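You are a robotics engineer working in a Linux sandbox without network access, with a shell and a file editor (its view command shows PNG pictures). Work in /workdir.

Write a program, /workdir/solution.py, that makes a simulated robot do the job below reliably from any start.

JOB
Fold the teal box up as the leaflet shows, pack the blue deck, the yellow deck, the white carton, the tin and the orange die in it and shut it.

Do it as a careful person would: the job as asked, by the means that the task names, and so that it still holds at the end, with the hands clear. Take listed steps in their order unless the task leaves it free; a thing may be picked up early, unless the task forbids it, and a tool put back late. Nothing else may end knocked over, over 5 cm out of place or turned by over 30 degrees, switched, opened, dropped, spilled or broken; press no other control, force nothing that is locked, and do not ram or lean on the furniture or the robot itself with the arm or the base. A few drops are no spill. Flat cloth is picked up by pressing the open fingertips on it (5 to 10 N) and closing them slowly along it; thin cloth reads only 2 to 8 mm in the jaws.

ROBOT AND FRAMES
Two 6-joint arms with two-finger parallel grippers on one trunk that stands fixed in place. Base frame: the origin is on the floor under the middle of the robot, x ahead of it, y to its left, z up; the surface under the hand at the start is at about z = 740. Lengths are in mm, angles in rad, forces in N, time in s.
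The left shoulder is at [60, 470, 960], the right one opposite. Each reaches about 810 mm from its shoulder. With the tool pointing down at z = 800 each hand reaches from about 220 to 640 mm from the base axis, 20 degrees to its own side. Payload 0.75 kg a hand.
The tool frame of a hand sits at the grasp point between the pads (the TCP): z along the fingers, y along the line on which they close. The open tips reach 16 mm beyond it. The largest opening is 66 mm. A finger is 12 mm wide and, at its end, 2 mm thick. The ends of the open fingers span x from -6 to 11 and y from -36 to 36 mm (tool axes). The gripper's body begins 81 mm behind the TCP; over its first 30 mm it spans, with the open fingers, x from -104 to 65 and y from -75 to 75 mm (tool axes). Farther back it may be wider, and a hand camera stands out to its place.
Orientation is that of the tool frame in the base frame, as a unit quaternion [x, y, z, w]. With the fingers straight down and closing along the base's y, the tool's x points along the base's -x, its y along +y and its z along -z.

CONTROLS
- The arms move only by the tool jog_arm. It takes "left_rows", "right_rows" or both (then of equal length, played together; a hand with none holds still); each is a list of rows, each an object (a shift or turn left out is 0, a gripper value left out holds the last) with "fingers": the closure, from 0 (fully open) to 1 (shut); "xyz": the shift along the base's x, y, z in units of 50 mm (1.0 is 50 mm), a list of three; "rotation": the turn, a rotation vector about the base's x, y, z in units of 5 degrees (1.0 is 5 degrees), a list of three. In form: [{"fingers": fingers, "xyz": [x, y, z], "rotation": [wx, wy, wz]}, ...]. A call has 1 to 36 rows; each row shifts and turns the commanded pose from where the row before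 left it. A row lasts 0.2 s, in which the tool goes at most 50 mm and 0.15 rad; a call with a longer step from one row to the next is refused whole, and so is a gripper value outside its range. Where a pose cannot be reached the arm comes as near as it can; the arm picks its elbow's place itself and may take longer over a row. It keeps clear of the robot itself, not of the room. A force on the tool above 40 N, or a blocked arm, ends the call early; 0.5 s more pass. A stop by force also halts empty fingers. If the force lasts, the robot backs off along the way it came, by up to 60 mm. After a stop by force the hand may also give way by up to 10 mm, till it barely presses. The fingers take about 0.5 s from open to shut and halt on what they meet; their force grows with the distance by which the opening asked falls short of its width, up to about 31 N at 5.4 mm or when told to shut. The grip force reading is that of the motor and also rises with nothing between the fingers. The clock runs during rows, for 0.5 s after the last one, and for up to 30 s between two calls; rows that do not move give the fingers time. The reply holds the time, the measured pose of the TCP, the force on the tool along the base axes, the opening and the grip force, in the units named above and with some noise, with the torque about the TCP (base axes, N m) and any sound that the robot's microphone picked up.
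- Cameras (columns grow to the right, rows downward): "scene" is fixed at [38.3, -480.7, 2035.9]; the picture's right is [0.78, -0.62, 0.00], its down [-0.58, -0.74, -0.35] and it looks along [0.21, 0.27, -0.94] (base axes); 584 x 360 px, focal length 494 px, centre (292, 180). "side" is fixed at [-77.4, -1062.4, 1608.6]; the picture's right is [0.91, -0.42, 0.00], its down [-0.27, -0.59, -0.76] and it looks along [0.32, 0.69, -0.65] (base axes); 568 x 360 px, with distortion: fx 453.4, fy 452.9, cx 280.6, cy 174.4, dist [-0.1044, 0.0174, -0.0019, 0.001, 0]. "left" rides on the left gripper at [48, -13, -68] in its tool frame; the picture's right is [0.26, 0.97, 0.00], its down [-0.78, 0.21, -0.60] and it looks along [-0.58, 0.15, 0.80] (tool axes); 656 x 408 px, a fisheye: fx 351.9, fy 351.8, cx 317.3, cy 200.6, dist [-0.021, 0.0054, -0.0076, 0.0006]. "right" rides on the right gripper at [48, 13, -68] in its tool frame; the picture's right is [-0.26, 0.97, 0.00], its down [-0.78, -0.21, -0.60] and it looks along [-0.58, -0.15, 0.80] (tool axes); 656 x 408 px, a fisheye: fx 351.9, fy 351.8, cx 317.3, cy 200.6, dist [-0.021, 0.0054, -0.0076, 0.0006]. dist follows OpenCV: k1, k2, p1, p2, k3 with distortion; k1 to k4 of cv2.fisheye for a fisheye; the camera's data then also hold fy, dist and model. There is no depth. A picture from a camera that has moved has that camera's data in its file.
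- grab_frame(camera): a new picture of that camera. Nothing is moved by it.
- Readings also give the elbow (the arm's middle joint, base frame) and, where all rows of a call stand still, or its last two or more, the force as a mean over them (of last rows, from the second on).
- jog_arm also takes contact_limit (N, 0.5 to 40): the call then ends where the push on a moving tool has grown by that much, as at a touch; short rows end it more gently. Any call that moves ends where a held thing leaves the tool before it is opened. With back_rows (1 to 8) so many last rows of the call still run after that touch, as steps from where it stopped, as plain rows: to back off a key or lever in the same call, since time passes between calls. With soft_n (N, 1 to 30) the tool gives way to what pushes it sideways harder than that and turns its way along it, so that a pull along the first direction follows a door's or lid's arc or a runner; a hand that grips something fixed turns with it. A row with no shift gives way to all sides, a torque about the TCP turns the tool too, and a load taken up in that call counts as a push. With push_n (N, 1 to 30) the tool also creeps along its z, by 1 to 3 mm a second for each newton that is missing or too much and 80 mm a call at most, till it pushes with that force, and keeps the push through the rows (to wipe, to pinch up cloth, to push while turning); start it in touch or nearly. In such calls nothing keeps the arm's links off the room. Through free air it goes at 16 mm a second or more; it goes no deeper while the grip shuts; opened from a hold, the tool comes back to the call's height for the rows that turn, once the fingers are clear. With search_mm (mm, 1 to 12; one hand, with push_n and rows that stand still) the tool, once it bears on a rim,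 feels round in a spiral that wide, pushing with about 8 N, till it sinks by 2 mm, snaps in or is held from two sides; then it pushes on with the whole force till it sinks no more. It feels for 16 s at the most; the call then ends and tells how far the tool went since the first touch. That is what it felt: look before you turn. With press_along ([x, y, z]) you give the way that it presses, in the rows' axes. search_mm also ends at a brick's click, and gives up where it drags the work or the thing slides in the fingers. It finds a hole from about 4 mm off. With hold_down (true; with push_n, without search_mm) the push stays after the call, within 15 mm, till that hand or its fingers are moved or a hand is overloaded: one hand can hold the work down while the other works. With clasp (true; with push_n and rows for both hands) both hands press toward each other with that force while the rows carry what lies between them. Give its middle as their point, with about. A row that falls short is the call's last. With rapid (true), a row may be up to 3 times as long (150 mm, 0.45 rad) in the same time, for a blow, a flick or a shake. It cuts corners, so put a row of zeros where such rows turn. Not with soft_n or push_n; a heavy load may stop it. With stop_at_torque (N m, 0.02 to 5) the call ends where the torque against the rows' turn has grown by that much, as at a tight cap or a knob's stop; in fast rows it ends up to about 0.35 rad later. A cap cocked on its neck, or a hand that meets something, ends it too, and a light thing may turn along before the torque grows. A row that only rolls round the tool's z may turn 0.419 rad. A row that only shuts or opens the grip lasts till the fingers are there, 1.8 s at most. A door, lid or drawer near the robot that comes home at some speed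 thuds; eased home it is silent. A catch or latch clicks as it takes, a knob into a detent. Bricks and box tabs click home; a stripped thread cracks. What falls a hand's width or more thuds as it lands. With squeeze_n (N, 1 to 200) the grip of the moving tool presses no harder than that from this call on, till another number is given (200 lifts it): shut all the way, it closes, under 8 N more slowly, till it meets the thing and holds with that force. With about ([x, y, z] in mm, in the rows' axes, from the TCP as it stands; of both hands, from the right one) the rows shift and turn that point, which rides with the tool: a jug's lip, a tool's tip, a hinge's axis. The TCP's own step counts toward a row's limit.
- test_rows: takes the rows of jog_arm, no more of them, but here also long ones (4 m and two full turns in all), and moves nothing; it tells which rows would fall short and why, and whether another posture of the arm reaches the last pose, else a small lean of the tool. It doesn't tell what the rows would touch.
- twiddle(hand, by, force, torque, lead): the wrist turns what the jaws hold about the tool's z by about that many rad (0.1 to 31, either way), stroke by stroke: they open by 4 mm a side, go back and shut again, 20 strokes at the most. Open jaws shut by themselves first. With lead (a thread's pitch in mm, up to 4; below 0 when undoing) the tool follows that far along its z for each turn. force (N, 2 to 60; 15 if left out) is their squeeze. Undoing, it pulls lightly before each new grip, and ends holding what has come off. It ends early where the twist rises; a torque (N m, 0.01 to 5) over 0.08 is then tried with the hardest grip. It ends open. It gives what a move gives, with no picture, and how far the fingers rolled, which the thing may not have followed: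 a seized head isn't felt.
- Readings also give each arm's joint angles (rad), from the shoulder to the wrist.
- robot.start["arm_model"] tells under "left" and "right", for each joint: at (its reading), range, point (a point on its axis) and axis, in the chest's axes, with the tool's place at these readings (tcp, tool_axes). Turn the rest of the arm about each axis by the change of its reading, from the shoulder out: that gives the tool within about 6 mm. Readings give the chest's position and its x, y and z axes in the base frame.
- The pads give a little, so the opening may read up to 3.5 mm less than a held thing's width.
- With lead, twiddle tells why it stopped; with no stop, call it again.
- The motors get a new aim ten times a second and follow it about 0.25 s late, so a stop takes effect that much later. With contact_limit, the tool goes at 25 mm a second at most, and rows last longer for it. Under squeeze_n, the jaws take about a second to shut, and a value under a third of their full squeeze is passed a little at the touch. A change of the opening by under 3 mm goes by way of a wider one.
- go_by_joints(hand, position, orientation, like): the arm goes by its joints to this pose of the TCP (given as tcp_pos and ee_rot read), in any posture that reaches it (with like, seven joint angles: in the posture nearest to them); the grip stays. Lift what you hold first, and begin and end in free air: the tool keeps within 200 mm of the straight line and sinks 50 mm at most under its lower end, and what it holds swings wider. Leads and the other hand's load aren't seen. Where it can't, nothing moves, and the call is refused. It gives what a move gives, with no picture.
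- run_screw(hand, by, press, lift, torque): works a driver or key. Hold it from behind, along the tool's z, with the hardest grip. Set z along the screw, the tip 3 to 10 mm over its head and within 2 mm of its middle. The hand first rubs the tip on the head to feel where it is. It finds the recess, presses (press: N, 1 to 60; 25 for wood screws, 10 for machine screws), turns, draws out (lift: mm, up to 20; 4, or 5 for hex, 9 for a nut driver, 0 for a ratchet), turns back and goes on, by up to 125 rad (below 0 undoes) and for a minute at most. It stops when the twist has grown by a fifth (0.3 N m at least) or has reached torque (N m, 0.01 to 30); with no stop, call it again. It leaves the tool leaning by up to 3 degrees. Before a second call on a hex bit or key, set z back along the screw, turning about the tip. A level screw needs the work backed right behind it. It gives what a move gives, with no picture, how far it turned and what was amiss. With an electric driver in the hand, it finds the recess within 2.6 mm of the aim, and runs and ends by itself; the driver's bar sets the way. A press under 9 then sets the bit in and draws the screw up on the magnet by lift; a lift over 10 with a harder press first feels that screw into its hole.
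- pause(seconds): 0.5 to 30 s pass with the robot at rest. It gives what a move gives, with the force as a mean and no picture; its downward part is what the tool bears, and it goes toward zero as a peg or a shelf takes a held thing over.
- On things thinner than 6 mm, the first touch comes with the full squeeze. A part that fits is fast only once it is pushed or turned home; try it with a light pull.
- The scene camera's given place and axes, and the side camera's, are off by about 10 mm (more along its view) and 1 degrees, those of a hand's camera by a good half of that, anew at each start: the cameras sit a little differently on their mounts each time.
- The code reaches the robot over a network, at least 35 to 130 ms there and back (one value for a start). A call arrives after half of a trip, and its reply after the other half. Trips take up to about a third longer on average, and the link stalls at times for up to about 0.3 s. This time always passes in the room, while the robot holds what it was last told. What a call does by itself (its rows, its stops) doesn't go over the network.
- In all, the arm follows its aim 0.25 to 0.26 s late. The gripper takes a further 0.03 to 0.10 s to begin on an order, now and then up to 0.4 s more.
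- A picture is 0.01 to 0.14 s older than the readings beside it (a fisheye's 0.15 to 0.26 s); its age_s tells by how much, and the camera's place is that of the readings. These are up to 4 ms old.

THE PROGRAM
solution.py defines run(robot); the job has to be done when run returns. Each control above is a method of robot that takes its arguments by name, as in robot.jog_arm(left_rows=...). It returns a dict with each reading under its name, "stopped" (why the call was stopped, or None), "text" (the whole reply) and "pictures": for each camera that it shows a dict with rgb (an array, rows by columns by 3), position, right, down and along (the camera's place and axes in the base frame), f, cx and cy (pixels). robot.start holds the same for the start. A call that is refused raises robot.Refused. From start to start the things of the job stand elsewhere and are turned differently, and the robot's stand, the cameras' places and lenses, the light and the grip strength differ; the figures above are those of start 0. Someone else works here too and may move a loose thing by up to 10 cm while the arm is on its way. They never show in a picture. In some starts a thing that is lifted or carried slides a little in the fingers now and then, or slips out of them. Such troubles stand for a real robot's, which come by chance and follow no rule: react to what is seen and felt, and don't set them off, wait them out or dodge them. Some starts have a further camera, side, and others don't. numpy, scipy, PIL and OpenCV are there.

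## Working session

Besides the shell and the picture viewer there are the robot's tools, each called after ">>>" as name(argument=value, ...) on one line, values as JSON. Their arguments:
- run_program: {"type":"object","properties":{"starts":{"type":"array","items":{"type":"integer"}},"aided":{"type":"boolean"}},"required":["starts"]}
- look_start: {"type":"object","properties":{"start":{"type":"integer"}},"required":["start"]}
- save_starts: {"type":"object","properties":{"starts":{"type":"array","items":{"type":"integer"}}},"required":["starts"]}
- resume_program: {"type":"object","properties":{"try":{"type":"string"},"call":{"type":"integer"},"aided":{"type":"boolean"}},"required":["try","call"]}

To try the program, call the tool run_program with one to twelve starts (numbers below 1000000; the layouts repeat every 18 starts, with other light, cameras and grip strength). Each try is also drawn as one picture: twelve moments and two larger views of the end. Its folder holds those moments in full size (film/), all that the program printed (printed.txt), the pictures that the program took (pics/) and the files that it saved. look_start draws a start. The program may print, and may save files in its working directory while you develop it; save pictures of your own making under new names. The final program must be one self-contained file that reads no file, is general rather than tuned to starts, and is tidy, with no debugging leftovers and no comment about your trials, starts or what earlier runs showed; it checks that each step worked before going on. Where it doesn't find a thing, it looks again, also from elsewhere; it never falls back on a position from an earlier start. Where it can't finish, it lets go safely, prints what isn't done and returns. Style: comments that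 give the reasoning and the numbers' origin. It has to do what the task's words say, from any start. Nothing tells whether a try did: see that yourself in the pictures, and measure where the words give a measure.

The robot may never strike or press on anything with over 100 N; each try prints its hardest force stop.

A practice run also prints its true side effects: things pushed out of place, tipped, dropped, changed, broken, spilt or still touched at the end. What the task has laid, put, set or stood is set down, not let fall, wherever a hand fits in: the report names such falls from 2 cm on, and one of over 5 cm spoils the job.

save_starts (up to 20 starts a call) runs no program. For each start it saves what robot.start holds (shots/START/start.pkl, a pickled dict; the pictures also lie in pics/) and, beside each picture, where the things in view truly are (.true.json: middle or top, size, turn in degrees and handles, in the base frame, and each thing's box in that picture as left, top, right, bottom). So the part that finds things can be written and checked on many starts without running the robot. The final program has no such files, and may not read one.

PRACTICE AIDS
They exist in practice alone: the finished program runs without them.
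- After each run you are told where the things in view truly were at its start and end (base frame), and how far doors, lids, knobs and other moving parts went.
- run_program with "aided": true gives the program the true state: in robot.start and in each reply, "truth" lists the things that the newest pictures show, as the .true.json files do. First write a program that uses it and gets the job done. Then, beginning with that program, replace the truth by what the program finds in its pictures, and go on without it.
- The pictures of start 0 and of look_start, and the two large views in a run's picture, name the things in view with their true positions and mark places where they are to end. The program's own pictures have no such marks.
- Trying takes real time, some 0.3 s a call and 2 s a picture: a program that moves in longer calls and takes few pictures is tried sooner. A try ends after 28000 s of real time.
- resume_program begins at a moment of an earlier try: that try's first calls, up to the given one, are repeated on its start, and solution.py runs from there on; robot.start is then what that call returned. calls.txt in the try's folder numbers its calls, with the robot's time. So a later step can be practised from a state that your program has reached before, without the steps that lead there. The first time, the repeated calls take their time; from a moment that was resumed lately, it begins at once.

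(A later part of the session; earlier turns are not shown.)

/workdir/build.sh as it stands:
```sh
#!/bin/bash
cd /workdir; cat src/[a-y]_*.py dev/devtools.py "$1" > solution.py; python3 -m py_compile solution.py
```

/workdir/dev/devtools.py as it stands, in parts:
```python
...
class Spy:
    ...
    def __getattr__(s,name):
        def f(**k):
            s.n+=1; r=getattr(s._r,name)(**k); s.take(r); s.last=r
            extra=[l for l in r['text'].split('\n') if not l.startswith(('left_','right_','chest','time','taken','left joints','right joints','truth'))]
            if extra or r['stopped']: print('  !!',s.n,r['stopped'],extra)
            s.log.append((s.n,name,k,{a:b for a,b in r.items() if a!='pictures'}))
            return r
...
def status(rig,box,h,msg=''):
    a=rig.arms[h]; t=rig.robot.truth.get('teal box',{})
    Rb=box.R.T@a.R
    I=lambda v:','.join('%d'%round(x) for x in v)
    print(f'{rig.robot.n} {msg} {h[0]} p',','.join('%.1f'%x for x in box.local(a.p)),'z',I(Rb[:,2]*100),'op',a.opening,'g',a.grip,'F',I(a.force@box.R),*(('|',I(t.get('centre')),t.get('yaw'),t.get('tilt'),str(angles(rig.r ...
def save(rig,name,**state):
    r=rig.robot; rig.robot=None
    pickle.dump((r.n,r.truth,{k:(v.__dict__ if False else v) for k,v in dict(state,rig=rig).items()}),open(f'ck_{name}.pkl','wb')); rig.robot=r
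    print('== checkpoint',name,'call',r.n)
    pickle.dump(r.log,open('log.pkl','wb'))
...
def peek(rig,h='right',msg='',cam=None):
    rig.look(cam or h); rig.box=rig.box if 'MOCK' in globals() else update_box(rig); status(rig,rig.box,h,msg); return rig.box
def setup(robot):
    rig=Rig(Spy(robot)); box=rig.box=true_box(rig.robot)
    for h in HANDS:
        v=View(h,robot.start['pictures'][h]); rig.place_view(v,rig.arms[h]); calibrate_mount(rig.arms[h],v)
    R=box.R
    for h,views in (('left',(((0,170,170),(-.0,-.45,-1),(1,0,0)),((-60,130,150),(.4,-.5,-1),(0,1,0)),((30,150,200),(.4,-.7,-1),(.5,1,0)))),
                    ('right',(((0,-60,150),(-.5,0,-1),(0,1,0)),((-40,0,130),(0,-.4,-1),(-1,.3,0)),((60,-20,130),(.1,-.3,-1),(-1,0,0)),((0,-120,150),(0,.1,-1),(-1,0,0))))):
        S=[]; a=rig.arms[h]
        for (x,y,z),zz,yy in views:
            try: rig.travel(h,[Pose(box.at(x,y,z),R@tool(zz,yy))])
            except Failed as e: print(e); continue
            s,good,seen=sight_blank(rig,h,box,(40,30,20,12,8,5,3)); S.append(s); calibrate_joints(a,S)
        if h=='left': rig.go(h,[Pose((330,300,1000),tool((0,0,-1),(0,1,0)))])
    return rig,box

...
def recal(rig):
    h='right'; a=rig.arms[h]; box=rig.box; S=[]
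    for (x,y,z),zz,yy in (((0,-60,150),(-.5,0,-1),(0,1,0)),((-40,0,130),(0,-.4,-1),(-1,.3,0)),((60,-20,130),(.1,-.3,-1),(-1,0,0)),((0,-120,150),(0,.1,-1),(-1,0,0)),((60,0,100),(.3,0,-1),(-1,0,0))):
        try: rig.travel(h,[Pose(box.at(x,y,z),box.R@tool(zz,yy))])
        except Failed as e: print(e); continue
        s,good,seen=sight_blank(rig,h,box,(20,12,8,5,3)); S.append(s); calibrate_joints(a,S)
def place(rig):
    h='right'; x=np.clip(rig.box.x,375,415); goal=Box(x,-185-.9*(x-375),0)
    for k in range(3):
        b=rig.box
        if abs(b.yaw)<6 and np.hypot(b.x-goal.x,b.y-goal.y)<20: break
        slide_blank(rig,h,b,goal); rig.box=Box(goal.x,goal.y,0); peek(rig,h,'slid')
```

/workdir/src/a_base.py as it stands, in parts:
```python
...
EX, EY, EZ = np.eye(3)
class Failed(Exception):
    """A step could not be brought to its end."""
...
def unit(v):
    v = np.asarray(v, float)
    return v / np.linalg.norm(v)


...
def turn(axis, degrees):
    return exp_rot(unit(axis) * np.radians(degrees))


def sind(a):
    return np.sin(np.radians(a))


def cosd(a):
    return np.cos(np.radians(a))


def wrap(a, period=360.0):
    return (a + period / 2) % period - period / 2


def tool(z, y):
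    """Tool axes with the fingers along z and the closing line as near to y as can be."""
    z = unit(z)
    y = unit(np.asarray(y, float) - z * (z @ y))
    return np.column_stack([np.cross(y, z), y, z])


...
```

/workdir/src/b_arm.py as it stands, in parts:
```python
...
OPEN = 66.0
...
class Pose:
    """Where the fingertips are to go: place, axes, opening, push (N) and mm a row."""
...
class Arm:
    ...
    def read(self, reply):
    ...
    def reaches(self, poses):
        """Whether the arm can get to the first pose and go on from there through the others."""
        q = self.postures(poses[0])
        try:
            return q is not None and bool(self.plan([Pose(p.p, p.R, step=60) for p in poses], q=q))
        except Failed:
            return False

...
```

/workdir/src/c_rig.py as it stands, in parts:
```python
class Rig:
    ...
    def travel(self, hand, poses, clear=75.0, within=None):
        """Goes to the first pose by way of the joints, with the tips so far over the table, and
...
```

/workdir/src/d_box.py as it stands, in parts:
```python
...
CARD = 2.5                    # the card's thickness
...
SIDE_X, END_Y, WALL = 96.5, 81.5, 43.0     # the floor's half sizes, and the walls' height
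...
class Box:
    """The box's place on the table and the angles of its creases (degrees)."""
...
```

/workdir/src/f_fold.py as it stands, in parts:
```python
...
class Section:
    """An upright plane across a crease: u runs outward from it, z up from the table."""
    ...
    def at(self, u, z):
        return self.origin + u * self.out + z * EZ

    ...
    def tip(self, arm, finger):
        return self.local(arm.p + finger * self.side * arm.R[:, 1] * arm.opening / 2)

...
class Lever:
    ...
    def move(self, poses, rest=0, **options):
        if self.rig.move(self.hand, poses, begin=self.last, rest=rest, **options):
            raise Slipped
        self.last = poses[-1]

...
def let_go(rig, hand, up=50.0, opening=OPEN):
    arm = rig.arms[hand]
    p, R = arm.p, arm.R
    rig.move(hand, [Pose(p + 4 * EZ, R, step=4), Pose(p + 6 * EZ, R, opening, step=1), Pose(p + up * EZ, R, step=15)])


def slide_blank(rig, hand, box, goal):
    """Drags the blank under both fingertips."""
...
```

>>> run_program(starts=[0,2,7,9], aided=true)

```text
start 0: the program ran to its end; ended at 279 s after 114 calls; force stops 2, the hardest at 41 N; side effects: none; picture: runs/031_start0/film.png
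truly, at the start (base frame, mm): teal box middle [360.0, -231.0, 741.0], turned -180.0 degrees; blue deck middle [529.0, 149.0, 758.0], turned -88.0 degrees; teal box inside top [360.0, -233.0, 743.0], turned -180.0 degrees; yellow deck middle [528.0, 53.0, 758.0], turned -95.0 degrees; white carton middle [428.0, 54.0, 762.0], turned -86.0 degrees; tin middle [429.0, 150.0, 761.0], turned -91.0 degrees; orange die middle [338.0, 103.0, 761.0], turned -77.0 degrees; teal box front wall middle [360.0, -128.0, 741.0], turned to -0.0 degrees (shut 90.0, open 0.0); teal box wall top middle [360.0, -103.0, 741.0], turned to -0.0 degrees (shut 90.0, open 0.0); teal box inner wall middle [360.0, -79.0, 741.0], turned to 0.0 degrees (shut 90.0, open 0.0); teal box right front ear middle [242.0, -126.0, 741.0], turned to -0.0 degrees (shut 90.0, open 0.0); red parts board middle [433.0, 102.0, 744.0], turned -91.0 degrees; teal box right side middle [242.0, -232.0, 741.0], turned to 0.0 degrees (shut 90.0, open 0.0); teal box left front ear middle [478.0, -126.0, 741.0], turned to -0.0 degrees (shut 90.0, open 0.0); teal box left side middle [478.0, -231.0, 741.0], turned to 0.0 degrees (shut 90.0, open 0.0); teal box back wall middle [360.0, -335.0, 741.0], turned to -0.0 degrees (shut 90.0, open 0.0)
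truly, at the end (base frame, mm): teal box middle [381.0, -181.0, 741.0], turned -176.0 degrees; blue deck middle [529.0, 149.0, 758.0], turned -88.0 degrees; teal box inside top [381.0, -183.0, 743.0], turned -176.0 degrees; yellow deck middle [528.0, 53.0, 758.0], turned -95.0 degrees; white carton middle [428.0, 54.0, 762.0], turned -86.0 degrees; tin middle [429.0, 150.0, 761.0], turned -91.0 degrees; orange die middle [338.0, 103.0, 761.0], turned -77.0 degrees; teal box right side middle [263.0, -189.0, 742.0], turned to 0.2 degrees (shut 90.0, open 0.0); teal box right back ear middle [271.0, -291.0, 742.0], turned to 0.5 degrees (shut 90.0, open 0.0); teal box right front ear middle [256.0, -84.0, 742.0], turned to -0.0 degrees (shut 90.0, open 0.0); teal box back wall middle [388.0, -284.0, 741.0], turned to 0.0 degrees (shut 90.0, open 0.0); teal box front wall middle [374.0, -78.0, 742.0], turned to 0.1 degrees (shut 90.0, open 0.0); teal box right lid wing middle [287.0, -392.0, 742.0], turned to 0.0 degrees (shut 90.0, open 0.0); teal box wall top middle [372.0, -53.0, 742.0], turned to 0.0 degrees (shut 90.0, open 0.0); teal box inner wall middle [371.0, -29.0, 742.0], turned to 0.0 degrees (shut 90.0, open 0.0); teal box lid middle [395.0, -382.0, 741.0], turned to -0.0 degrees (shut 90.0, open 0.0)
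truly, parts that move: teal box front wall turns from 90 (shut) to 0 (open) degrees: -0 at the start, -0 to 0.2 on the way, 0.1 at the end; teal box wall top turns from 90 (shut) to 0 (open) degrees: -0 at the start, -0 to -0 on the way, 0 at the end; teal box inner wall turns from 90 (shut) to 0 (open) degrees: 0 at the start, 0 to 0 on the way, 0 at the end; teal box right front ear turns from 90 (shut) to 0 (open) degrees: -0 at the start, -0 to -0 on the way, -0 at the end; teal box right side turns from 90 (shut) to 0 (open) degrees: 0 at the start, 0 to 0.6 on the way, 0.2 at the end; teal box left front ear turns from 90 (shut) to 0 (open) degrees: -0 at the start, -0 to -0 on the way, 0 at the end; teal box left side turns from 90 (shut) to 0 (open) degrees: 0 at the start, 0 to 0.4 on the way, 0.4 at the end; teal box back wall turns from 90 (shut) to 0 (open) degrees: -0 at the start, -0 to 0.1 on the way, 0 at the end
 op 66.0 g 0.1 F -1,-1,-2 | 382,-183,742 -178.0 0 {}
  !! 73 None ['stops so far: 2, the hardest at 41 N']
  !! 74 None ['stops so far: 2, the hardest at 41 N']
  !! 75 None ['stops so far: 2, the hardest at 41 N']
  !! 76 None ['stops so far: 2, the hardest at 41 N']
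  !! 77 None ['stops so far: 2, the hardest at 41 N']
  !! 78 None ['stops so far: 2, the hardest at 41 N']
  !! 79 None ['stops so far: 2, the hardest at 41 N']
  !! 80 None ['stops so far: 2, the hardest at 41 N']
.  !! 81 None ['stops so far: 2, the hardest at 41 N']
.  !! 82 None ['stops so far: 2, the hardest at 41 N']
.  !! 83 None ['stops so far: 2, the hardest at 41 N']
.  !! 84 None ['stops so far: 2, the hardest at 41 N']
.  !! 85 None ['stops so far: 2, the hardest at 41 N']
.  !! 86 None ['stops so far: 2, the hardest at 41 N']
.slipped;   !! 87 None ['stops so far: 2, the hardest at 41 N']
88 
    r p -111.3,-12.3,64.8 z -3,-1,-100 op 65.9 g 0.2 F 0,0,-2 | 382,-181,741 -178.0 0 {}
  !! 89 None ['stops so far: 2, the hardest at 41 N']
  !! 90 None ['stops so far: 2, the hardest at 41 N']
  !! 91 None ['stops so far: 2, the hardest at 41 N']
  !! 92 None ['stops so far: 2, the hardest at 41 N']
  !! 93 None ['stops so far: 2, the hardest at 41 N']
.  !! 94 None ['stops so far: 2, the hardest at 41 N']
.  !! 95 None ['stops so far: 2, the hardest at 41 N']
.  !! 96 None ['stops so far: 2, the hardest at 41 N']
.  !! 97 None ['stops so far: 2, the hardest at 41 N']
.  !! 98 None ['stops so far: 2, the hardest at 41 N']
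.  !! 99 None ['stops so far: 2, the hardest at 41 N']
.slipped;   !! 100 None ['stops so far: 2, the hardest at 41 N']
101 
    r p -105.4,-13.3,66.4 z 2,-3,-100 op 66.1 g 0.0 F 1,-1,-1 | 382,-180,741 -177.0 0 {}
  !! 102 None ['stops so far: 2, the hardest at 41 N']
  !! 103 None ['stops so far: 2, the hardest at 41 N']
  !! 104 None ['stops so far: 2, the hardest at 41 N']
  !! 105 None ['stops so far: 2, the hardest at 41 N']
  !! 106 None ['stops so far: 2, the hardest at 41 N']
.  !! 107 None ['stops so far: 2, the hardest at 41 N']
.  !! 108 None ['stops so far: 2, the hardest at 41 N']
.  !! 109 None ['stops so far: 2, the hardest at 41 N']
.  !! 110 None ['stops so far: 2, the hardest at 41 N']
.  !! 111 None ['stops so far: 2, the hardest at 41 N']
.  !! 112 None ['stops so far: 2, the hardest at 41 N']
.slipped;   !! 113 None ['stops so far: 2, the hardest at 41 N']
114 
    r p -107.0,-13.8,67.3 z 2,-6,-100 op 65.6 g 0.1 F 0,0,-2 | 381,-181,741 -176.0 0 {}

start 2: the program ran to its end; ended at 361 s after 128 calls; force stops 0; side effects: none; picture: runs/031_start2/film.png
truly, at the start (base frame, mm): teal box middle [419.0, -180.0, 741.0], turned 177.0 degrees; blue deck middle [484.0, 151.0, 758.0], turned -87.0 degrees; teal box inside top [418.0, -182.0, 743.0], turned 177.0 degrees; yellow deck middle [483.0, 55.0, 758.0], turned -94.0 degrees; white carton middle [383.0, 56.0, 762.0], turned -85.0 degrees; tin middle [384.0, 152.0, 761.0], turned -90.0 degrees; orange die middle [293.0, 104.0, 761.0], turned -76.0 degrees; red parts board middle [388.0, 104.0, 744.0], turned -90.0 degrees; teal box right side middle [301.0, -174.0, 741.0], turned to 0.0 degrees (shut 90.0, open 0.0); teal box inner wall middle [427.0, -28.0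, 741.0], turned to 0.0 degrees (shut 90.0, open 0.0); teal box right front ear middle [306.0, -69.0, 741.0], turned to -0.0 degrees (shut 90.0, open 0.0); teal box wall top middle [425.0, -52.0, 741.0], turned to -0.0 degrees (shut 90.0, open 0.0); teal box front wall middle [424.0, -77.0, 741.0], turned to -0.0 degrees (shut 90.0, open 0.0); teal box right back ear middle [295.0, -276.0, 741.0], turned to 0.0 degrees (shut 90.0, open 0.0); teal box back wall middle [413.0, -283.0, 741.0], turned to -0.0 degrees (shut 90.0, open 0.0); teal box left side middle [537.0, -187.0, 741.0], turned to 0.0 degrees (shut 90.0, open 0.0)
truly, at the end (base frame, mm): teal box middle [430.0, -187.0, 742.0], turned 167.0 degrees; blue deck middle [484.0, 152.0, 758.0], turned -87.0 degrees; teal box inside top [430.0, -189.0, 743.0], turned 167.0 degrees; yellow deck middle [483.0, 56.0, 758.0], turned -94.0 degrees; white carton middle [383.0, 56.0, 762.0], turned -85.0 degrees; tin middle [384.0, 152.0, 761.0], turned -90.0 degrees; orange die middle [293.0, 105.0, 761.0], turned -76.0 degrees; teal box left back ear middle [490.0, -291.0, 769.0], turned to 67.7 degrees (shut 90.0, open 0.0); teal box right back ear middle [337.0, -250.0, 766.0], turned to 78.4 degrees (shut 90.0, open 0.0); teal box back wall middle [407.0, -288.0, 742.0], turned to -0.0 degrees (shut 90.0, open 0.0); teal box right side middle [333.0, -164.0, 763.0], turned to 81.9 degrees (shut 90.0, open 0.0); teal box left side middle [531.0, -211.0, 762.0], turned to 72.2 degrees (shut 90.0, open 0.0); teal box left front ear middle [525.0, -124.0, 770.0], turned to 80.2 degrees (shut 90.0, open 0.0); teal box right front ear middle [378.0, -90.0, 767.0], turned to 80.8 degrees (shut 90.0, open 0.0); teal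 box front wall middle [454.0, -86.0, 742.0], turned to 0.6 degrees (shut 90.0, open 0.0); teal box lid middle [384.0, -383.0, 741.0], turned to 0.0 degrees (shut 90.0, open 0.0)
truly, parts that move: teal box right side turns from 90 (shut) to 0 (open) degrees: 0 at the start, 0 to 142.3 on the way, 81.9 at the end; teal box inner wall turns from 90 (shut) to 0 (open) degrees: 0 at the start, 0 to 0 on the way, 0 at the end; teal box right front ear turns from 90 (shut) to 0 (open) degrees: -0 at the start, -17.4 to 138.6 on the way, 80.8 at the end; teal box wall top turns from 90 (shut) to 0 (open) degrees: -0 at the start, -0.1 to -0 on the way, -0 at the end; teal box front wall turns from 90 (shut) to 0 (open) degrees: -0 at the start, -0 to 1 on the way, 0.6 at the end; teal box right back ear turns from 90 (shut) to 0 (open) degrees: 0 at the start, -17.4 to 134.9 on the way, 78.4 at the end; teal box back wall turns from 90 (shut) to 0 (open) degrees: -0 at the start, -1.1 to 0.5 on the way, -0 at the end; teal box left side turns from 90 (shut) to 0 (open) degrees: 0 at the start, 0 to 131.2 on the way, 72.2 at the end
19 slid r p 1.8,-59.0,72.7 z 0,0,-100 op 66.1 g 0.0 F 0,0,-3 | 416,-212,741 179.0 0 {}
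== checkpoint slid call 29
..op 59.4 behind 15.9 6.5; rock 26 -0.6 g7; bite 0.4; rock 34 0.1 g6; rock 63 -0.9 g2; 43 
    r p -112.9,-11.3,72.5 z -9,0,-100 op 65.8 g 0.1 F 0,0,-2 | 421,-207,741 179.0 0 {side-1=30}
meet 25.0 -3.8 g5; rock 61 -2.7 g6; rock 100 -9.4 g0; closed 14.5 6.1; 56 
    r p -106.3,-11.9,69.8 z -8,-1,-100 op 65.9 g 0.0 F -1,0,-2 | 426,-206,741 179.0 0 {side-1=83, front ear-1=-3, back ear-1=-3}
....op 61.0 behind 17.4 6.5; rock 25 -0.5 g7; bite 0.3; rock 32 -0.1 g7; rock 63 -8.5 g0; 76 
    r p 119.9,-8.0,70.4 z 9,0,-100 op 65.7 g 0.1 F 0,1,-2 | 416,-208,741 178.0 0 {side1=22}
meet 23.8 -3.1 g6; rock 52 -2.6 g5; rock 96 -6.6 g2;   !! 85 stopped in row 14 (right hand): the held thing left the tool; the commanded pose is now the measured one ['stopped in row 14 (right hand): the held thing left the tool; the commanded pose is now the measured one']
slipped; 87 
    r p 97.8,-13.0,73.0 z 69,-3,-73 op 65.9 g 0.0 F 2,1,-2 | 396,-210,742 178.0 0 {side-1=83, side1=72}
== checkpoint sides call 87
96 free r p 64.7,86.1,68.8 z -3,2,-100 op 30.2 g 0.1 F 4,3,0 | 399,-212,741 180.0 0 {side-1=82, front ear-1=-3, side1=72, front ear1=80}
105 free r p 64.5,-91.7,73.7 z 0,1,-100 op 29.9 g 0.0 F 3,3,-2 | 433,-190,742 162.0 0 {side-1=82, back ear-1=-3, side1=72, front ear1=80, back ear1=68}
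117 free r p -67.3,-84.7,76.1 z 2,2,-100 op 29.8 g 0.0 F 0,0,-3 | 429,-183,742 168.0 0 {side-1=82, front ear-1=-3, back ear-1=78, side1=72, back ear1=68}
126 free r p -67.3,81.3,68.2 z 3,1,-100 op 29.9 g 0.0 F 0,0,-2 | 430,-187,742 167.0 0 {side-1=82, front ear-1=81, back ear-1=78, side1=72, front ear1=80}
128  r p 1.4,-44.5,138.6 z -1,-1,-100 op 66.0 g 0.0 F 2,3,-1 | 430,-187,742 167.0 0 {side-1=82, front ear-1=81, back ear-1=78, side1=72, front ear1=80, back ear1=68}
== checkpoint ears call 128

start 7: the program ran to its end; ended at 385 s after 147 calls; force stops 1, the hardest at 40 N; side effects: none; picture: runs/031_start7/film.png
truly, at the start (base frame, mm): teal box middle [459.0, -159.0, 741.0], turned -173.0 degrees; blue deck middle [506.0, 202.0, 758.0], turned -86.0 degrees; teal box inside top [459.0, -161.0, 743.0], turned -173.0 degrees; yellow deck middle [507.0, 106.0, 758.0], turned -93.0 degrees; white carton middle [407.0, 104.0, 762.0], turned -84.0 degrees; tin middle [406.0, 200.0, 761.0], turned -89.0 degrees; orange die middle [316.0, 151.0, 761.0], turned -75.0 degrees; teal box right side middle [342.0, -173.0, 741.0], turned to 0.0 degrees (shut 90.0, open 0.0); teal box right front ear middle [330.0, -68.0, 741.0], turned to -0.0 degrees (shut 90.0, open 0.0); teal box front wall middle [447.0, -56.0, 741.0], turned to -0.0 degrees (shut 90.0, open 0.0); red parts board middle [411.0, 153.0, 744.0], turned -89.0 degrees; teal box right back ear middle [354.0, -275.0, 741.0], turned to 0.0 degrees (shut 90.0, open 0.0); teal box wall top middle [444.0, -32.0, 741.0], turned to -0.0 degrees (shut 90.0, open 0.0); teal box inner wall middle [441.0, -8.0, 741.0], turned to 0.0 degrees (shut 90.0, open 0.0); teal box back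 wall middle [471.0, -262.0, 741.0], turned to -0.0 degrees (shut 90.0, open 0.0); teal box left side middle [577.0, -145.0, 741.0], turned to 0.0 degrees (shut 90.0, open 0.0)
truly, at the end (base frame, mm): teal box middle [396.0, -221.0, 741.0], turned 175.0 degrees; blue deck middle [506.0, 202.0, 758.0], turned -86.0 degrees; teal box inside top [396.0, -223.0, 743.0], turned 175.0 degrees; yellow deck middle [507.0, 106.0, 758.0], turned -93.0 degrees; white carton middle [407.0, 104.0, 762.0], turned -84.0 degrees; tin middle [406.0, 200.0, 761.0], turned -89.0 degrees; orange die middle [316.0, 151.0, 761.0], turned -75.0 degrees; teal box left side middle [500.0, -229.0, 762.0], turned to 68.7 degrees (shut 90.0, open 0.0); teal box left back ear middle [492.0, -332.0, 761.0], turned to 0.5 degrees (shut 90.0, open 0.0); teal box left front ear middle [508.0, -124.0, 762.0], turned to 0.2 degrees (shut 90.0, open 0.0); teal box back wall middle [388.0, -324.0, 742.0], turned to 0.1 degrees (shut 90.0, open 0.0); teal box front wall middle [404.0, -118.0, 742.0], turned to 0.5 degrees (shut 90.0, open 0.0); teal box wall top middle [406.0, -93.0, 742.0], turned to -0.1 degrees (shut 90.0, open 0.0); box leaflet middle [724.0, -158.0, 873.0], turned -85.0 degrees; teal box left lid wing middle [488.0, -433.0, 742.0], turned to 0.2 degrees (shut 90.0, open 0.0); teal box inner wall middle [408.0, -69.0, 742.0], turned to -0.0 degrees (shut 90.0, open 0.0)
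truly, parts that move: teal box right side turns from 90 (shut) to 0 (open) degrees: 0 at the start, 0 to 131.8 on the way, 74.2 at the end; teal box right front ear turns from 90 (shut) to 0 (open) degrees: -0 at the start, -1.4 to -0 on the way, -1.1 at the end; teal box front wall turns from 90 (shut) to 0 (open) degrees: -0 at the start, -0 to 0.6 on the way, 0.5 at the end; teal box right back ear turns from 90 (shut) to 0 (open) degrees: 0 at the start, -1.4 to 0.2 on the way, -1.2 at the end; teal box wall top turns from 90 (shut) to 0 (open) degrees: -0 at the start, -0.1 to -0 on the way, -0.1 at the end; teal box inner wall turns from 90 (shut) to 0 (open) degrees: 0 at the start, 0 to 0 on the way, -0 at the end; teal box back wall turns from 90 (shut) to 0 (open) degrees: -0 at the start, -0 to 0.2 on the way, 0.1 at the end; teal box left side turns from 90 (shut) to 0 (open) degrees: 0 at the start, 0 to 121.6 on the way, 68.7 at the end
! 110 None ['stops so far: 1, the hardest at 40 N']
rock 23 -5.4 g0;   !! 111 None ['stops so far: 1, the hardest at 40 N']
bite -2.8;   !! 112 None ['stops so far: 1, the hardest at 40 N']
rock 29 -4.4 g5;   !! 113 None ['stops so far: 1, the hardest at 40 N']
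rock 58 -8.1 g0;   !! 114 None ['stops so far: 1, the hardest at 40 N']
  !! 115 None ['stops so far: 1, the hardest at 40 N']
116 
    r p 119.1,-8.6,64.5 z 8,-1,-100 op 65.3 g 0.0 F -1,0,-2 | 445,-212,741 179.0 0 {side1=9}
  !! 117 None ['stops so far: 1, the hardest at 40 N']
  !! 118 None ['stops so far: 1, the hardest at 40 N']
  !! 119 None ['stops so far: 1, the hardest at 40 N']
  !! 120 None ['stops so far: 1, the hardest at 40 N']
  !! 121 None ['stops so far: 1, the hardest at 40 N']
meet 21.3 -3.4 g6;   !! 122 None ['stops so far: 1, the hardest at 40 N']
rock 36 -3.2 g6;   !! 123 None ['stops so far: 1, the hardest at 40 N']
rock 69 -9.2 g0;   !! 124 None ['stops so far: 1, the hardest at 40 N']
  !! 125 None ['stops so far: 1, the hardest at 40 N']
126 
    r p 108.1,-11.3,65.8 z 8,-2,-100 op 64.5 g 0.1 F 0,0,-1 | 439,-214,741 178.0 0 {side1=17}
  !! 127 None ['stops so far: 1, the hardest at 40 N']
  !! 128 None ['stops so far: 1, the hardest at 40 N']
  !! 129 None ['stops so far: 1, the hardest at 40 N']
  !! 130 None ['stops so far: 1, the hardest at 40 N']
  !! 131 None ['stops so far: 1, the hardest at 40 N']
  !! 132 None ['stops so far: 1, the hardest at 40 N']
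  !! 133 None ['stops so far: 1, the hardest at 40 N']
meet 22.5 -6.2 g1;   !! 134 None ['stops so far: 1, the hardest at 40 N']
rock 45 -4.8 g4;   !! 135 None ['stops so far: 1, the hardest at 40 N']
rock 80 -8.7 g0;   !! 136 None ['stops so far: 1, the hardest at 40 N']
  !! 137 None ['stops so far: 1, the hardest at 40 N']
138 
    r p 125.0,-12.1,65.8 z 8,-2,-100 op 66.1 g 0.0 F 0,0,-2 | 417,-217,741 176.0 0 {side1=30}
  !! 139 None ['stops so far: 1, the hardest at 40 N']
  !! 140 None ['stops so far: 1, the hardest at 40 N']
meet 25.0 -4.2 g5;   !! 141 None ['stops so far: 1, the hardest at 40 N']
rock 61 -5.6 g4;   !! 142 None ['stops so far: 1, the hardest at 40 N']
rock 100 -7.7 g0;   !! 143 None ['stops so far: 1, the hardest at 40 N']
closed 8.9 0.1;   !! 144 None ['stops so far: 1, the hardest at 40 N']
  !! 145 None ['stops so far: 1, the hardest at 40 N']
  !! 146 None ['stops so far: 1, the hardest at 40 N']
147 
    r p 123.0,-11.5,65.4 z 8,-2,-100 op 66.0 g 0.1 F -1,0,0 | 396,-221,741 175.0 0 {side1=69}

start 9: the program ran to its end; ended at 462 s after 182 calls; force stops 0; side effects: none; picture: runs/031_start9/film.png
truly, at the start (base frame, mm): teal box middle [399.0, -183.0, 741.0], turned -162.0 degrees; blue deck middle [493.0, 206.0, 758.0], turned -87.0 degrees; teal box inside top [399.0, -184.0, 743.0], turned -162.0 degrees; yellow deck middle [493.0, 110.0, 758.0], turned -94.0 degrees; white carton middle [393.0, 110.0, 762.0], turned -85.0 degrees; tin middle [393.0, 206.0, 761.0], turned -90.0 degrees; orange die middle [303.0, 158.0, 761.0], turned -76.0 degrees; red parts board middle [398.0, 158.0, 744.0], turned -90.0 degrees; teal box right front ear middle [255.0, -118.0, 741.0], turned to -0.0 degrees (shut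 90.0, open 0.0); teal box inner wall middle [353.0, -37.0, 741.0], turned to 0.0 degrees (shut 90.0, open 0.0); teal box wall top middle [360.0, -60.0, 741.0], turned to -0.0 degrees (shut 90.0, open 0.0); teal box front wall middle [368.0, -84.0, 741.0], turned to -0.0 degrees (shut 90.0, open 0.0); red t-shirt middle [640.0, 374.0, 776.0]; teal box right side middle [286.0, -218.0, 741.0], turned to 0.0 degrees (shut 90.0, open 0.0); white wash tub middle [648.0, 378.0, 762.0], turned 90.0 degrees; teal box left front ear middle [480.0, -47.0, 741.0], turned to -0.0 degrees (shut 90.0, open 0.0)
truly, at the end (base frame, mm): teal box middle [346.0, -214.0, 742.0], turned -175.0 degrees; blue deck middle [493.0, 206.0, 758.0], turned -87.0 degrees; teal box inside top [346.0, -216.0, 743.0], turned -175.0 degrees; yellow deck middle [493.0, 110.0, 758.0], turned -94.0 degrees; white carton middle [393.0, 110.0, 762.0], turned -85.0 degrees; tin middle [393.0, 206.0, 761.0], turned -90.0 degrees; orange die middle [303.0, 158.0, 761.0], turned -76.0 degrees; teal box right back ear middle [276.0, -303.0, 767.0], turned to 79.6 degrees (shut 90.0, open 0.0); teal box left back ear middle [433.0, -292.0, 769.0], turned to 74.4 degrees (shut 90.0, open 0.0); teal box back wall middle [355.0, -317.0, 742.0], turned to -0.0 degrees (shut 90.0, open 0.0); teal box right side middle [246.0, -223.0, 763.0], turned to 79.7 degrees (shut 90.0, open 0.0); teal box left side middle [448.0, -205.0, 762.0], turned to 72.9 degrees (shut 90.0, open 0.0); teal box right front ear middle [265.0, -136.0, 767.0], turned to 76.8 degrees (shut 90.0, open 0.0); teal box left front ear middle [416.0, -125.0, 770.0], turned to 80.0 degrees (shut 90.0, open 0.0); teal box front wall middle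 [337.0, -111.0, 742.0], turned to 0.6 degrees (shut 90.0, open 0.0); teal box lid middle [363.0, -415.0, 742.0], turned to -0.0 degrees (shut 90.0, open 0.0)
truly, parts that move: teal box right front ear turns from 90 (shut) to 0 (open) degrees: -0 at the start, -11.7 to 132.1 on the way, 76.8 at the end; teal box inner wall turns from 90 (shut) to 0 (open) degrees: 0 at the start, 0 to 0 on the way, -0 at the end; teal box wall top turns from 90 (shut) to 0 (open) degrees: -0 at the start, -0 to -0 on the way, -0 at the end; teal box front wall turns from 90 (shut) to 0 (open) degrees: -0 at the start, -0 to 0.9 on the way, 0.6 at the end; teal box right side turns from 90 (shut) to 0 (open) degrees: 0 at the start, 0 to 140 on the way, 79.7 at the end; teal box left front ear turns from 90 (shut) to 0 (open) degrees: -0 at the start, -0.7 to 137.5 on the way, 80 at the end; teal box left side turns from 90 (shut) to 0 (open) degrees: 0 at the start, 0 to 128 on the way, 72.9 at the end; teal box back wall turns from 90 (shut) to 0 (open) degrees: -0 at the start, -0.8 to 1.7 on the way, -0 at the end
-204,742 -164.0 0 {}
28 slid r p 5.4,-54.2,72.6 z 0,0,-100 op 66.1 g 0.0 F 0,0,-2 | 381,-206,741 -164.0 0 {}
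== checkpoint slid call 38
..op 58.7 behind 15.1 9.7; rock 25 -0.5 g7; bite 0.6; rock 33 -0.0 g6; rock 62 -7.3 g2; 55 
    r p -126.3,-10.3,74.8 z -9,-1,-100 op 66.0 g 0.0 F 0,0,-2 | 395,-198,741 -164.0 0 {side-1=28}
meet 25.0 -2.7 g7; rock 59 -1.8 g7; rock 100 -8.2 g0; closed 12.5 6.3; 69 
    r p -107.5,-11.7,72.9 z -8,0,-100 op 64.5 g 0.1 F 0,0,-2 | 404,-195,741 -164.0 0 {side-1=81}
.....op 59.5 behind 16.1 5.7; rock 24 -7.0 g0; bite 0.1; rock 30 0.3 g6; rock 60 -8.1 g0; 90 
    r p 109.1,-11.1,67.5 z 9,0,-100 op 65.2 g 0.0 F -1,-1,-3 | 402,-195,741 -165.0 0 {side1=13}
meet 21.8 -0.7 g7; rock 40 -0.7 g7;   !! 95 stopped in row 11 (right hand): the held thing left the tool; the commanded pose is now the measured one ['stopped in row 11 (right hand): the held thing left the tool; the commanded pose is now the measured one']
slipped; 97 
    r p 111.6,-8.1,80.6 z 62,-3,-78 op 65.4 g 0.2 F -1,0,-2 | 385,-203,742 -164.0 0 {side-1=81, side1=22}
meet 23.7 -7.1 g2; rock 51 -8.0 g0; rock 95 -9.0 g0; closed 12.1 0.1; 109 
    r p 106.5,-10.8,70.0 z 8,2,-100 op 65.6 g 0.1 F 1,1,-2 | 381,-203,742 -166.0 0 {side1=11}
meet 21.6 -0.8 g5; rock 38 -0.8 g6; rock 72 -8.5 g0; 118 
    r p 119.4,-7.9,71.9 z 9,1,-100 op 65.7 g 0.1 F 0,0,-2 | 369,-208,741 -166.0 0 {side1=17}
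meet 22.5 -4.2 g7; rock 45 -3.1 g4; rock 80 -6.5 g2; 127 
    r p 120.6,-3.8,72.1 z 9,2,-100 op 65.4 g 0.0 F 0,0,-3 | 354,-215,741 -165.0 0 {side1=30}
meet 25.0 -2.0 g6; rock 62 -1.6 g5; rock 100 -7.7 g0; closed 11.2 0.1; 137 
    r p 118.4,-5.9,73.2 z 8,2,-100 op 65.0 g 0.1 F 1,-1,-2 | 336,-220,742 -165.0 0 {side-1=80, side1=73}
== checkpoint sides call 137
150 free r p 66.7,85.6,73.3 z -2,5,-100 op 30.1 g 0.0 F 4,2,-2 | 337,-223,742 -163.0 0 {side-1=80, front ear1=80, side1=73}
159 free r p 61.7,-85.6,73.1 z 3,2,-100 op 29.6 g 0.0 F 3,1,-2 | 356,-200,741 -173.0 0 {side-1=80, front ear1=80, side1=73, back ear1=74}
171 free r p -66.5,-79.6,76.0 z 1,5,-100 op 29.7 g 0.0 F -1,1,-2 | 348,-199,742 -168.0 0 {side-1=81, side1=73, back ear1=74, back ear-1=80}
180 free r p -69.9,87.4,74.1 z 7,1,-100 op 29.9 g 0.1 F -1,0,-3 | 346,-214,742 -175.0 0 {front ear-1=77, side-1=80, front ear1=80, side1=73, back ear-1=80}
182  r p -3.0,-47.4,144.3 z -1,-1,-100 op 66.0 g 0.0 F 3,2,-1 | 346,-214,742 -175.0 0 {front ear-1=77, side-1=80, front ear1=80, side1=73, back ear1=74, back ear-1=80}
== checkpoint ears call 182
```

```bash
cd /workdir; sed -i "s/'taken','left joints'/'taken','stops so','left joints'/" dev/devtools.py; for s in 0 7; do grep -v "^ *!! [0-9]* None" runs/031_start$s/printed.txt | sed "s/ *!! [0-9]* None \['stops so.*//" | cut -c1-300 | tr '\n' ' ' | cut -c1-2200; echo; echo; done; head -5 runs/031_start9/printed.txt | cut -c1-200; ls runs/031_start0; sed -n 28,50p runs/031_start0/calls.txt | cut -c1-150
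```

```text
19 slid r p -3.3,-39.3,75.9 z 0,1,-100 op 65.6 g 0.0 F 0,0,-2 | 380,-192,742 180.0 0 {} == checkpoint slid call 29 .......slipped; 46      r p -110.2,-12.6,67.5 z -4,1,-100 op 66.1 g 0.1 F -1,0,-2 | 378,-189,741 -179.0 0 {} ....  !! 58 stopped in row 14 (right hand): the force on the tool passed its limit at 41 N (the readings are from after the stop); the commanded pose is now the measured one ['stops so far: 1, the hardest at 41 N', 'stopped in row 14 (right hand): the force on the tool passed its limit at 41 N (the  slipped; 60      r p -111.3,-13.7,67.2 z 1,-2,-100 op 66.0 g 0.1 F -1,-1,-2 | 380,-186,741 -179.0 0 {} . . . . . .  !! 70 stopped in row 12 (right hand): the force on the tool passed its limit at 40 N (the readings are from after the stop); the commanded pose is now the measured one ['stops so far: 2, the hardest at 41 N', 'stopped in row 12 (right hand): the force on the tool passed its limit at 40 N (the rea slipped; 72      r p -112.9,-14.8,66.4 z -1,-2,-100 op 66.0 g 0.1 F -1,-1,-2 | 382,-183,742 -178.0 0 {} . . . . . . .slipped; 88      r p -111.3,-12.3,64.8 z -3,-1,-100 op 65.9 g 0.2 F 0,0,-2 | 382,-181,741 -178.0 0 {} . . . . . . .slipped; 101      r p -105.4,-13.3,66.4 z 2,-3,-100 op 66.1 g 0.0 F 1,-1,-1 | 382,-180,741 -177.0 0 {} . . . . . . .slipped; 114      r p -107.0,-13.8,67.3 z 2,-6,-100 op 65.6 g 0.1 F 0,0,-2 | 381,-181,741 -176.0 0 {} 


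21 slid r p -3.6,-57.8,72.1 z 0,0,-100 op 66.0 g 0.0 F -2,0,-2 | 417,-213,741 -177.0 0 {} == checkpoint slid call 31 ...op 63.6 behind 19.5 5.2; rock 27 -0.5 g5; bite -0.3; rock 35 -0.5 g9; rock 67 -3.5 g1;   !! 46 stopped in row 2 (right hand): the force on the tool passed its limit at 40 N (the readings are from after the stop); the commanded pose is now the measured one ['stops so far: 1, the hardest at 40 N',  slipped; 48      r p -117.0,-19.5,82.8 z -63,-3,-78 op 66.0 g 0.0 F 0,0,-2 | 439,-205,741 -177.0 0 {side-1=24} meet 24.2 -3.3 g6; rock 54 -2.0 g6; rock 98 -7.9 g0; closed 11.0 0.1; 58      r p -116.1,-13.7,71.2 z -8,-1,-100 op 64.5 g 0.1 F 0,0,-1 | 455,-206,741 -178.0 0 {side-1=75} . . . . . . . op 62.9 behind 19.2 6.9; rock 24 -7.5 g0; bite -5.7; rock 30 -6.9 g0; rock 61 -8.6 g0; 79      r p 113.3,-9.0,68.5 z 8,-1,-100 op 64.5 g 0.0 F 0,0,-2 | 448,-209,741 -178.0 0 {} . . . . . . op 57.8 behind 14.3 5.2; rock 22 -7.4 g0; bite 0.6; rock 28 -7.0 g0; rock 57 -7.5 g0; 97      r p 112.0,-11.7,65.9 z 7,-2,-100 op 66.2 g 0.1 F -1,0,-2 | 448,-210,741 -179.0 0 {} . . . . op 57.9 behind 13.0 8.5; rock 23 -5.4 g0; bite -2.8; rock 29 -4.4 g5; rock 58 -8.1 g0; 116      r p 119.1,-8.6,64.5 z 8,-1,-100 op 65.3 g 0.0 F -1,0,-2 | 445,-212,741 179.0 0 {side1=9} meet 21.3 -3.4 g6; rock 36 -3.2 g6; rock 69 -9.2 g0; 126      r p 108.1,-11.3,65.8 z 8,-2,-100 op 64.5 g 0.1 F 0,0,-1 | 439,-214,741 178.0 0 {side1=17} meet 22.5 -6.2 g1; rock 45 -4.8 g4; rock 80 -8.7 g0; 138      r p 125.0,-12.1,65.8 z 8,-2,-100 op 66.1 g 0.0 F 0,0,-2 | 417,-217,741 176.0 0 {side1=30} meet 25.0 -4.2 g5; rock 61 -5.6 g4; rock 100 -7.7 g0; closed 8.9 0.1; 147      r p 123.0,-11.5,65.4 z 8,-2,-100 op 66.0 g 0.1 F -1,0,0 | 396,-221,741 175.0 0 {side1=69} 


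  !! 3 None ['left hand out of reach, approached as far as the arm can: row 7 (row 7: the arm would meet the other arm; short by 4.0 mm and 0.07 rad)']
20 slid r p 1.3,-55.6,75.3 z -1,1,-100 op 66.1 g 0.1 F 0,0,-2 | 382,-203,742 -164.0 0 {}
24 slid r p 5.3,-53.8,74.9 z 0,0,-100 op 66.1 g 0.0 F 0,1,-2 | 379,-204,742 -164.0 0 {}
28 slid r p 5.4,-54.2,72.6 z 0,0,-100 op 66.1 g 0.0 F 0,0,-2 | 381,-206,741 -164.0 0 {}
== checkpoint slid call 38
calls.txt
ck_slid.pkl
film
film.png
log.pkl
pics
printed.txt
solution.py
28 55.4 s jog_arm
29 55.4 s grab_frame
30 63.4 s jog_arm
31 64.9 s jog_arm
32 65.9 s jog_arm
33 66.8 s jog_arm
34 67.8 s jog_arm
35 68.8 s jog_arm
36 69.8 s jog_arm
37 71.3 s jog_arm
38 74.5 s jog_arm
39 78.4 s jog_arm
40 82.9 s jog_arm
41 87.1 s jog_arm
42 91.5 s jog_arm
43 95.7 s jog_arm
44 100.3 s jog_arm
45 102.5 s jog_arm
46 102.6 s grab_frame
47 105.2 s jog_arm
48 106.2 s jog_arm
49 107.2 s jog_arm
50 108.1 s jog_arm
```

```bash
cd /workdir; cat >> src/f_fold.py <<'E'


def pin_down(rig, hand, box, spots, away, push=22.0):
    """Presses the blank on the table with the shut fingers, at the first of these spots that
    the arm reaches with a small lean (toward `away`, clear of the other hand)."""
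    arm = rig.arms[hand]
    for lean in (20, 25, 30, 35):
        for x, y in spots:
            for twist in (0, 25, -25):
                for side in (1, -1):
                    d = turn(EZ, twist) @ box.R @ unit([*away, 0])
                    R = tool(-sind(lean) * d - cosd(lean) * EZ, side * d)
                    way = [Pose(box.at(x, y, z), R, 0.0, step=s) for z, s in ((70, 30), (10, 15))]
                    way.append(Pose(box.at(x, y, CARD + 1), R, 0.0, (0, 0, -push), 3))
                    if arm.reaches(way):
                        rig.travel(hand, way[:2])
                        rig.move(hand, way[2:], rest=2)
                        print('pin',x,y,lean,twist,side,end='; ')
                        return
    raise Failed(f"the {hand} hand can't reach a place to hold the blank down")


def take_edge(rig, hand, cut, width, tilt, squeeze=3.0):
    """Sets the outer fingertip on the table before a panel's edge and shuts it against that."""
    arm = rig.arms[hand]

    def pose(z, push, step, ask=OPEN):
        return cut.pose(width + 5, z, tilt, OPEN, 1, ask, push, step)

    low = 2 * sind(-tilt)
    rig.travel(hand, [pose(70, 0, 30), pose(7, 0, 12)], within=1.5)
    rig.move(hand, [pose(low, 14, 2)], rest=2, squeeze_n=squeeze)
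    status(rig,rig.box,hand,'down')
    rig.move(hand, [pose(low, push, 2, 36) for push in (14, 12, 10, 9, 8, 7, 6, 5, 4, 4, 4)], begin=pose(low, 14, 2))
    status(rig,rig.box,hand,'shut')
    return cut.tip(arm, 1), arm.opening


def fold_up(rig, hand, cut, width, tilt=-8, squeeze=3.0):
    arm = rig.arms[hand]
    (u0, z0), opening = take_edge(rig, hand, cut, width, tilt, squeeze)
    print('edge %.1f %.1f'%(u0,z0))

    def pose(u, z, push=0, step=4.0, span=opening):
        return cut.pose(u0 - width + u, z0 + z, tilt, span, 1, opening - 16, push, step)

    begin = pose(width, 0, 4)
    arc = [pose(width, 0, push) for push in (3, 2, 1, 0)]
    arc += [pose(width * cosd(a), width * sind(a), step=1 + a / 12) for a in (2, 5, 10, 15, 20, 30, 40, 50, 60)]
    rig.move(hand, arc[:8], begin=begin); status(rig,rig.box,hand,'15')
    rig.move(hand, arc[8:], begin=arc[7]); status(rig,rig.box,hand,'60')
    over = [pose(u, z, span=opening - 16) for u, z in ((5, 30), (-8, 25), (-20, 18))]
    rig.move(hand, over, begin=arc[-1], rest=25, squeeze_n=200)
    status(rig,rig.box,hand,'140')
    rig.move(hand, [pose(u, z, step=6, span=opening - 16) for u, z in ((-8, 27), (14, 32), (16, 75))], begin=over[-1])


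def section(rig, hand, box, x, y, out, width, tilt):
    """The cut across a crease, with the camera's side and the least lean that the arm can follow."""
    arm = rig.arms[hand]
    for lean in (0, 10, -10, 20, -20):
        for camera in ((out[1], -out[0]), (-out[1], out[0])):
            cut = Section(box, x, y, out, camera, lean)
            if arm.reaches([cut.pose(u, z, tilt, OPEN, 1) for u, z in ((width + 12, 70), (width + 12, 0), (-20, 20))]):
                print('cut',lean,camera,end='; ')
                return cut
    raise Failed(f"the {hand} hand can't reach a crease")
E
python3 - <<'E'
d=open('/workdir/dev/devtools.py').read()
a=d.index('def place(')
d=d[:a]+'''def place(rig):
    h='right'; t=rig.robot.truth['red parts board']; edge=t['centre'][1]-(100 if abs(wrap(t['yaw'],180))>45 else 150)
    b=rig.box; goal=Box(378,min(-165,edge-195-90*abs(sind(b.yaw))),b.yaw)
    if np.hypot(b.x-goal.x,b.y-goal.y)>15:
        slide_blank(rig,h,b,goal); rig.box=goal; peek(rig,h,'slid')
def park(rig,h):
    s=1 if h=='left' else -1
    rig.travel(h,[Pose((330,s*330,900),tool((0,0,-1),(0,1,0)))])
'''
d=d.replace("    R=box.R\n    for h,views","    R=box.R; park(rig,'right')\n    for h,views")
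open('/workdir/dev/devtools.py','w').write(d)
E
cat > exp/e12.py <<'E'

def run(robot):
    rig,box=setup(robot); h='right'; a=rig.arms[h]
    place(rig); recal(rig); park(rig,h); save(rig,'slid')
    for s in (-1,1):
        pin_down(rig,'left',rig.box,[(-s*40,105),(-s*40,150)],(0,1))
        for k in range(2):
            fold_up(rig,h,section(rig,h,rig.box,s*SIDE_X,30,(s,0),WALL,-8),WALL); peek(rig,h,'free')
            if rig.box.angle[f'side{s}']>10: break
        rig.travel(h,[Pose(rig.box.at(0,-100,120),tool(-EZ,-EX))])
        let_go(rig,'left',70,0)
    save(rig,'sides')
E
./build.sh exp/e12.py; for s in 0 2 4 5 7 9; do python3 dev/mock.py $s v 2>&1 | grep -o "pin[^;]*;\|cut[^;]*;\|mock ok\|Failed.*\|.*Error.*" | tr '\n' ' '; echo; done
```

```text
pin 40 105 20 25 -1; cut 0 (0, 1); cut 0 (0, 1); AssertionError: {'xyz': [0.25562040275536446, -0.3885423469994768, 1.2476030929053672], 'rotation': [-1.0430830516917524, -0.672446303539132, 0.03695167756091079], 'fingers': 1.0} 
pin 40 150 20 0 1; cut 0 (0, 1); cut 0 (0, 1); AssertionError: {'xyz': [0.26803061747321977, -0.3397879703205884, 1.156360532639967], 'rotation': [-0.8934004435423638, -0.6361625455031262, 0.18605630934257872], 'fingers': 1.0} 
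pin 40 105 20 0 1; cut 0 (0, 1); cut 0 (0, 1); AssertionError: {'xyz': [0.2730679889486055, -0.389939731673034, 1.1278959249705849], 'rotation': [-0.9914248698791599, -0.6451510397159844, 0.134085416025201], 'fingers': 1.0} 
Failed(f"the {hand} hand can't reach a place to hold the blank down") Failed: the left hand can't reach a place to hold the blank down 
pin 40 105 20 0 1; cut 0 (0, 1); cut 0 (0, 1); AssertionError: {'xyz': [0.27316655487624986, -0.3671946418952335, 1.1563303939745173], 'rotation': [-0.9527374652757661, -0.6401081226009626, 0.17996503270603972], 'fingers': 1.0} 
pin 40 105 20 0 1; cut 0 (0, 1); cut 0 (0, 1); AssertionError: {'xyz': [0.2721541458306922, -0.3887768360002387, 1.127284532139481], 'rotation': [-0.9908647793365433, -0.6444932028020556, 0.13380909196637644], 'fingers': 1.0} 
```

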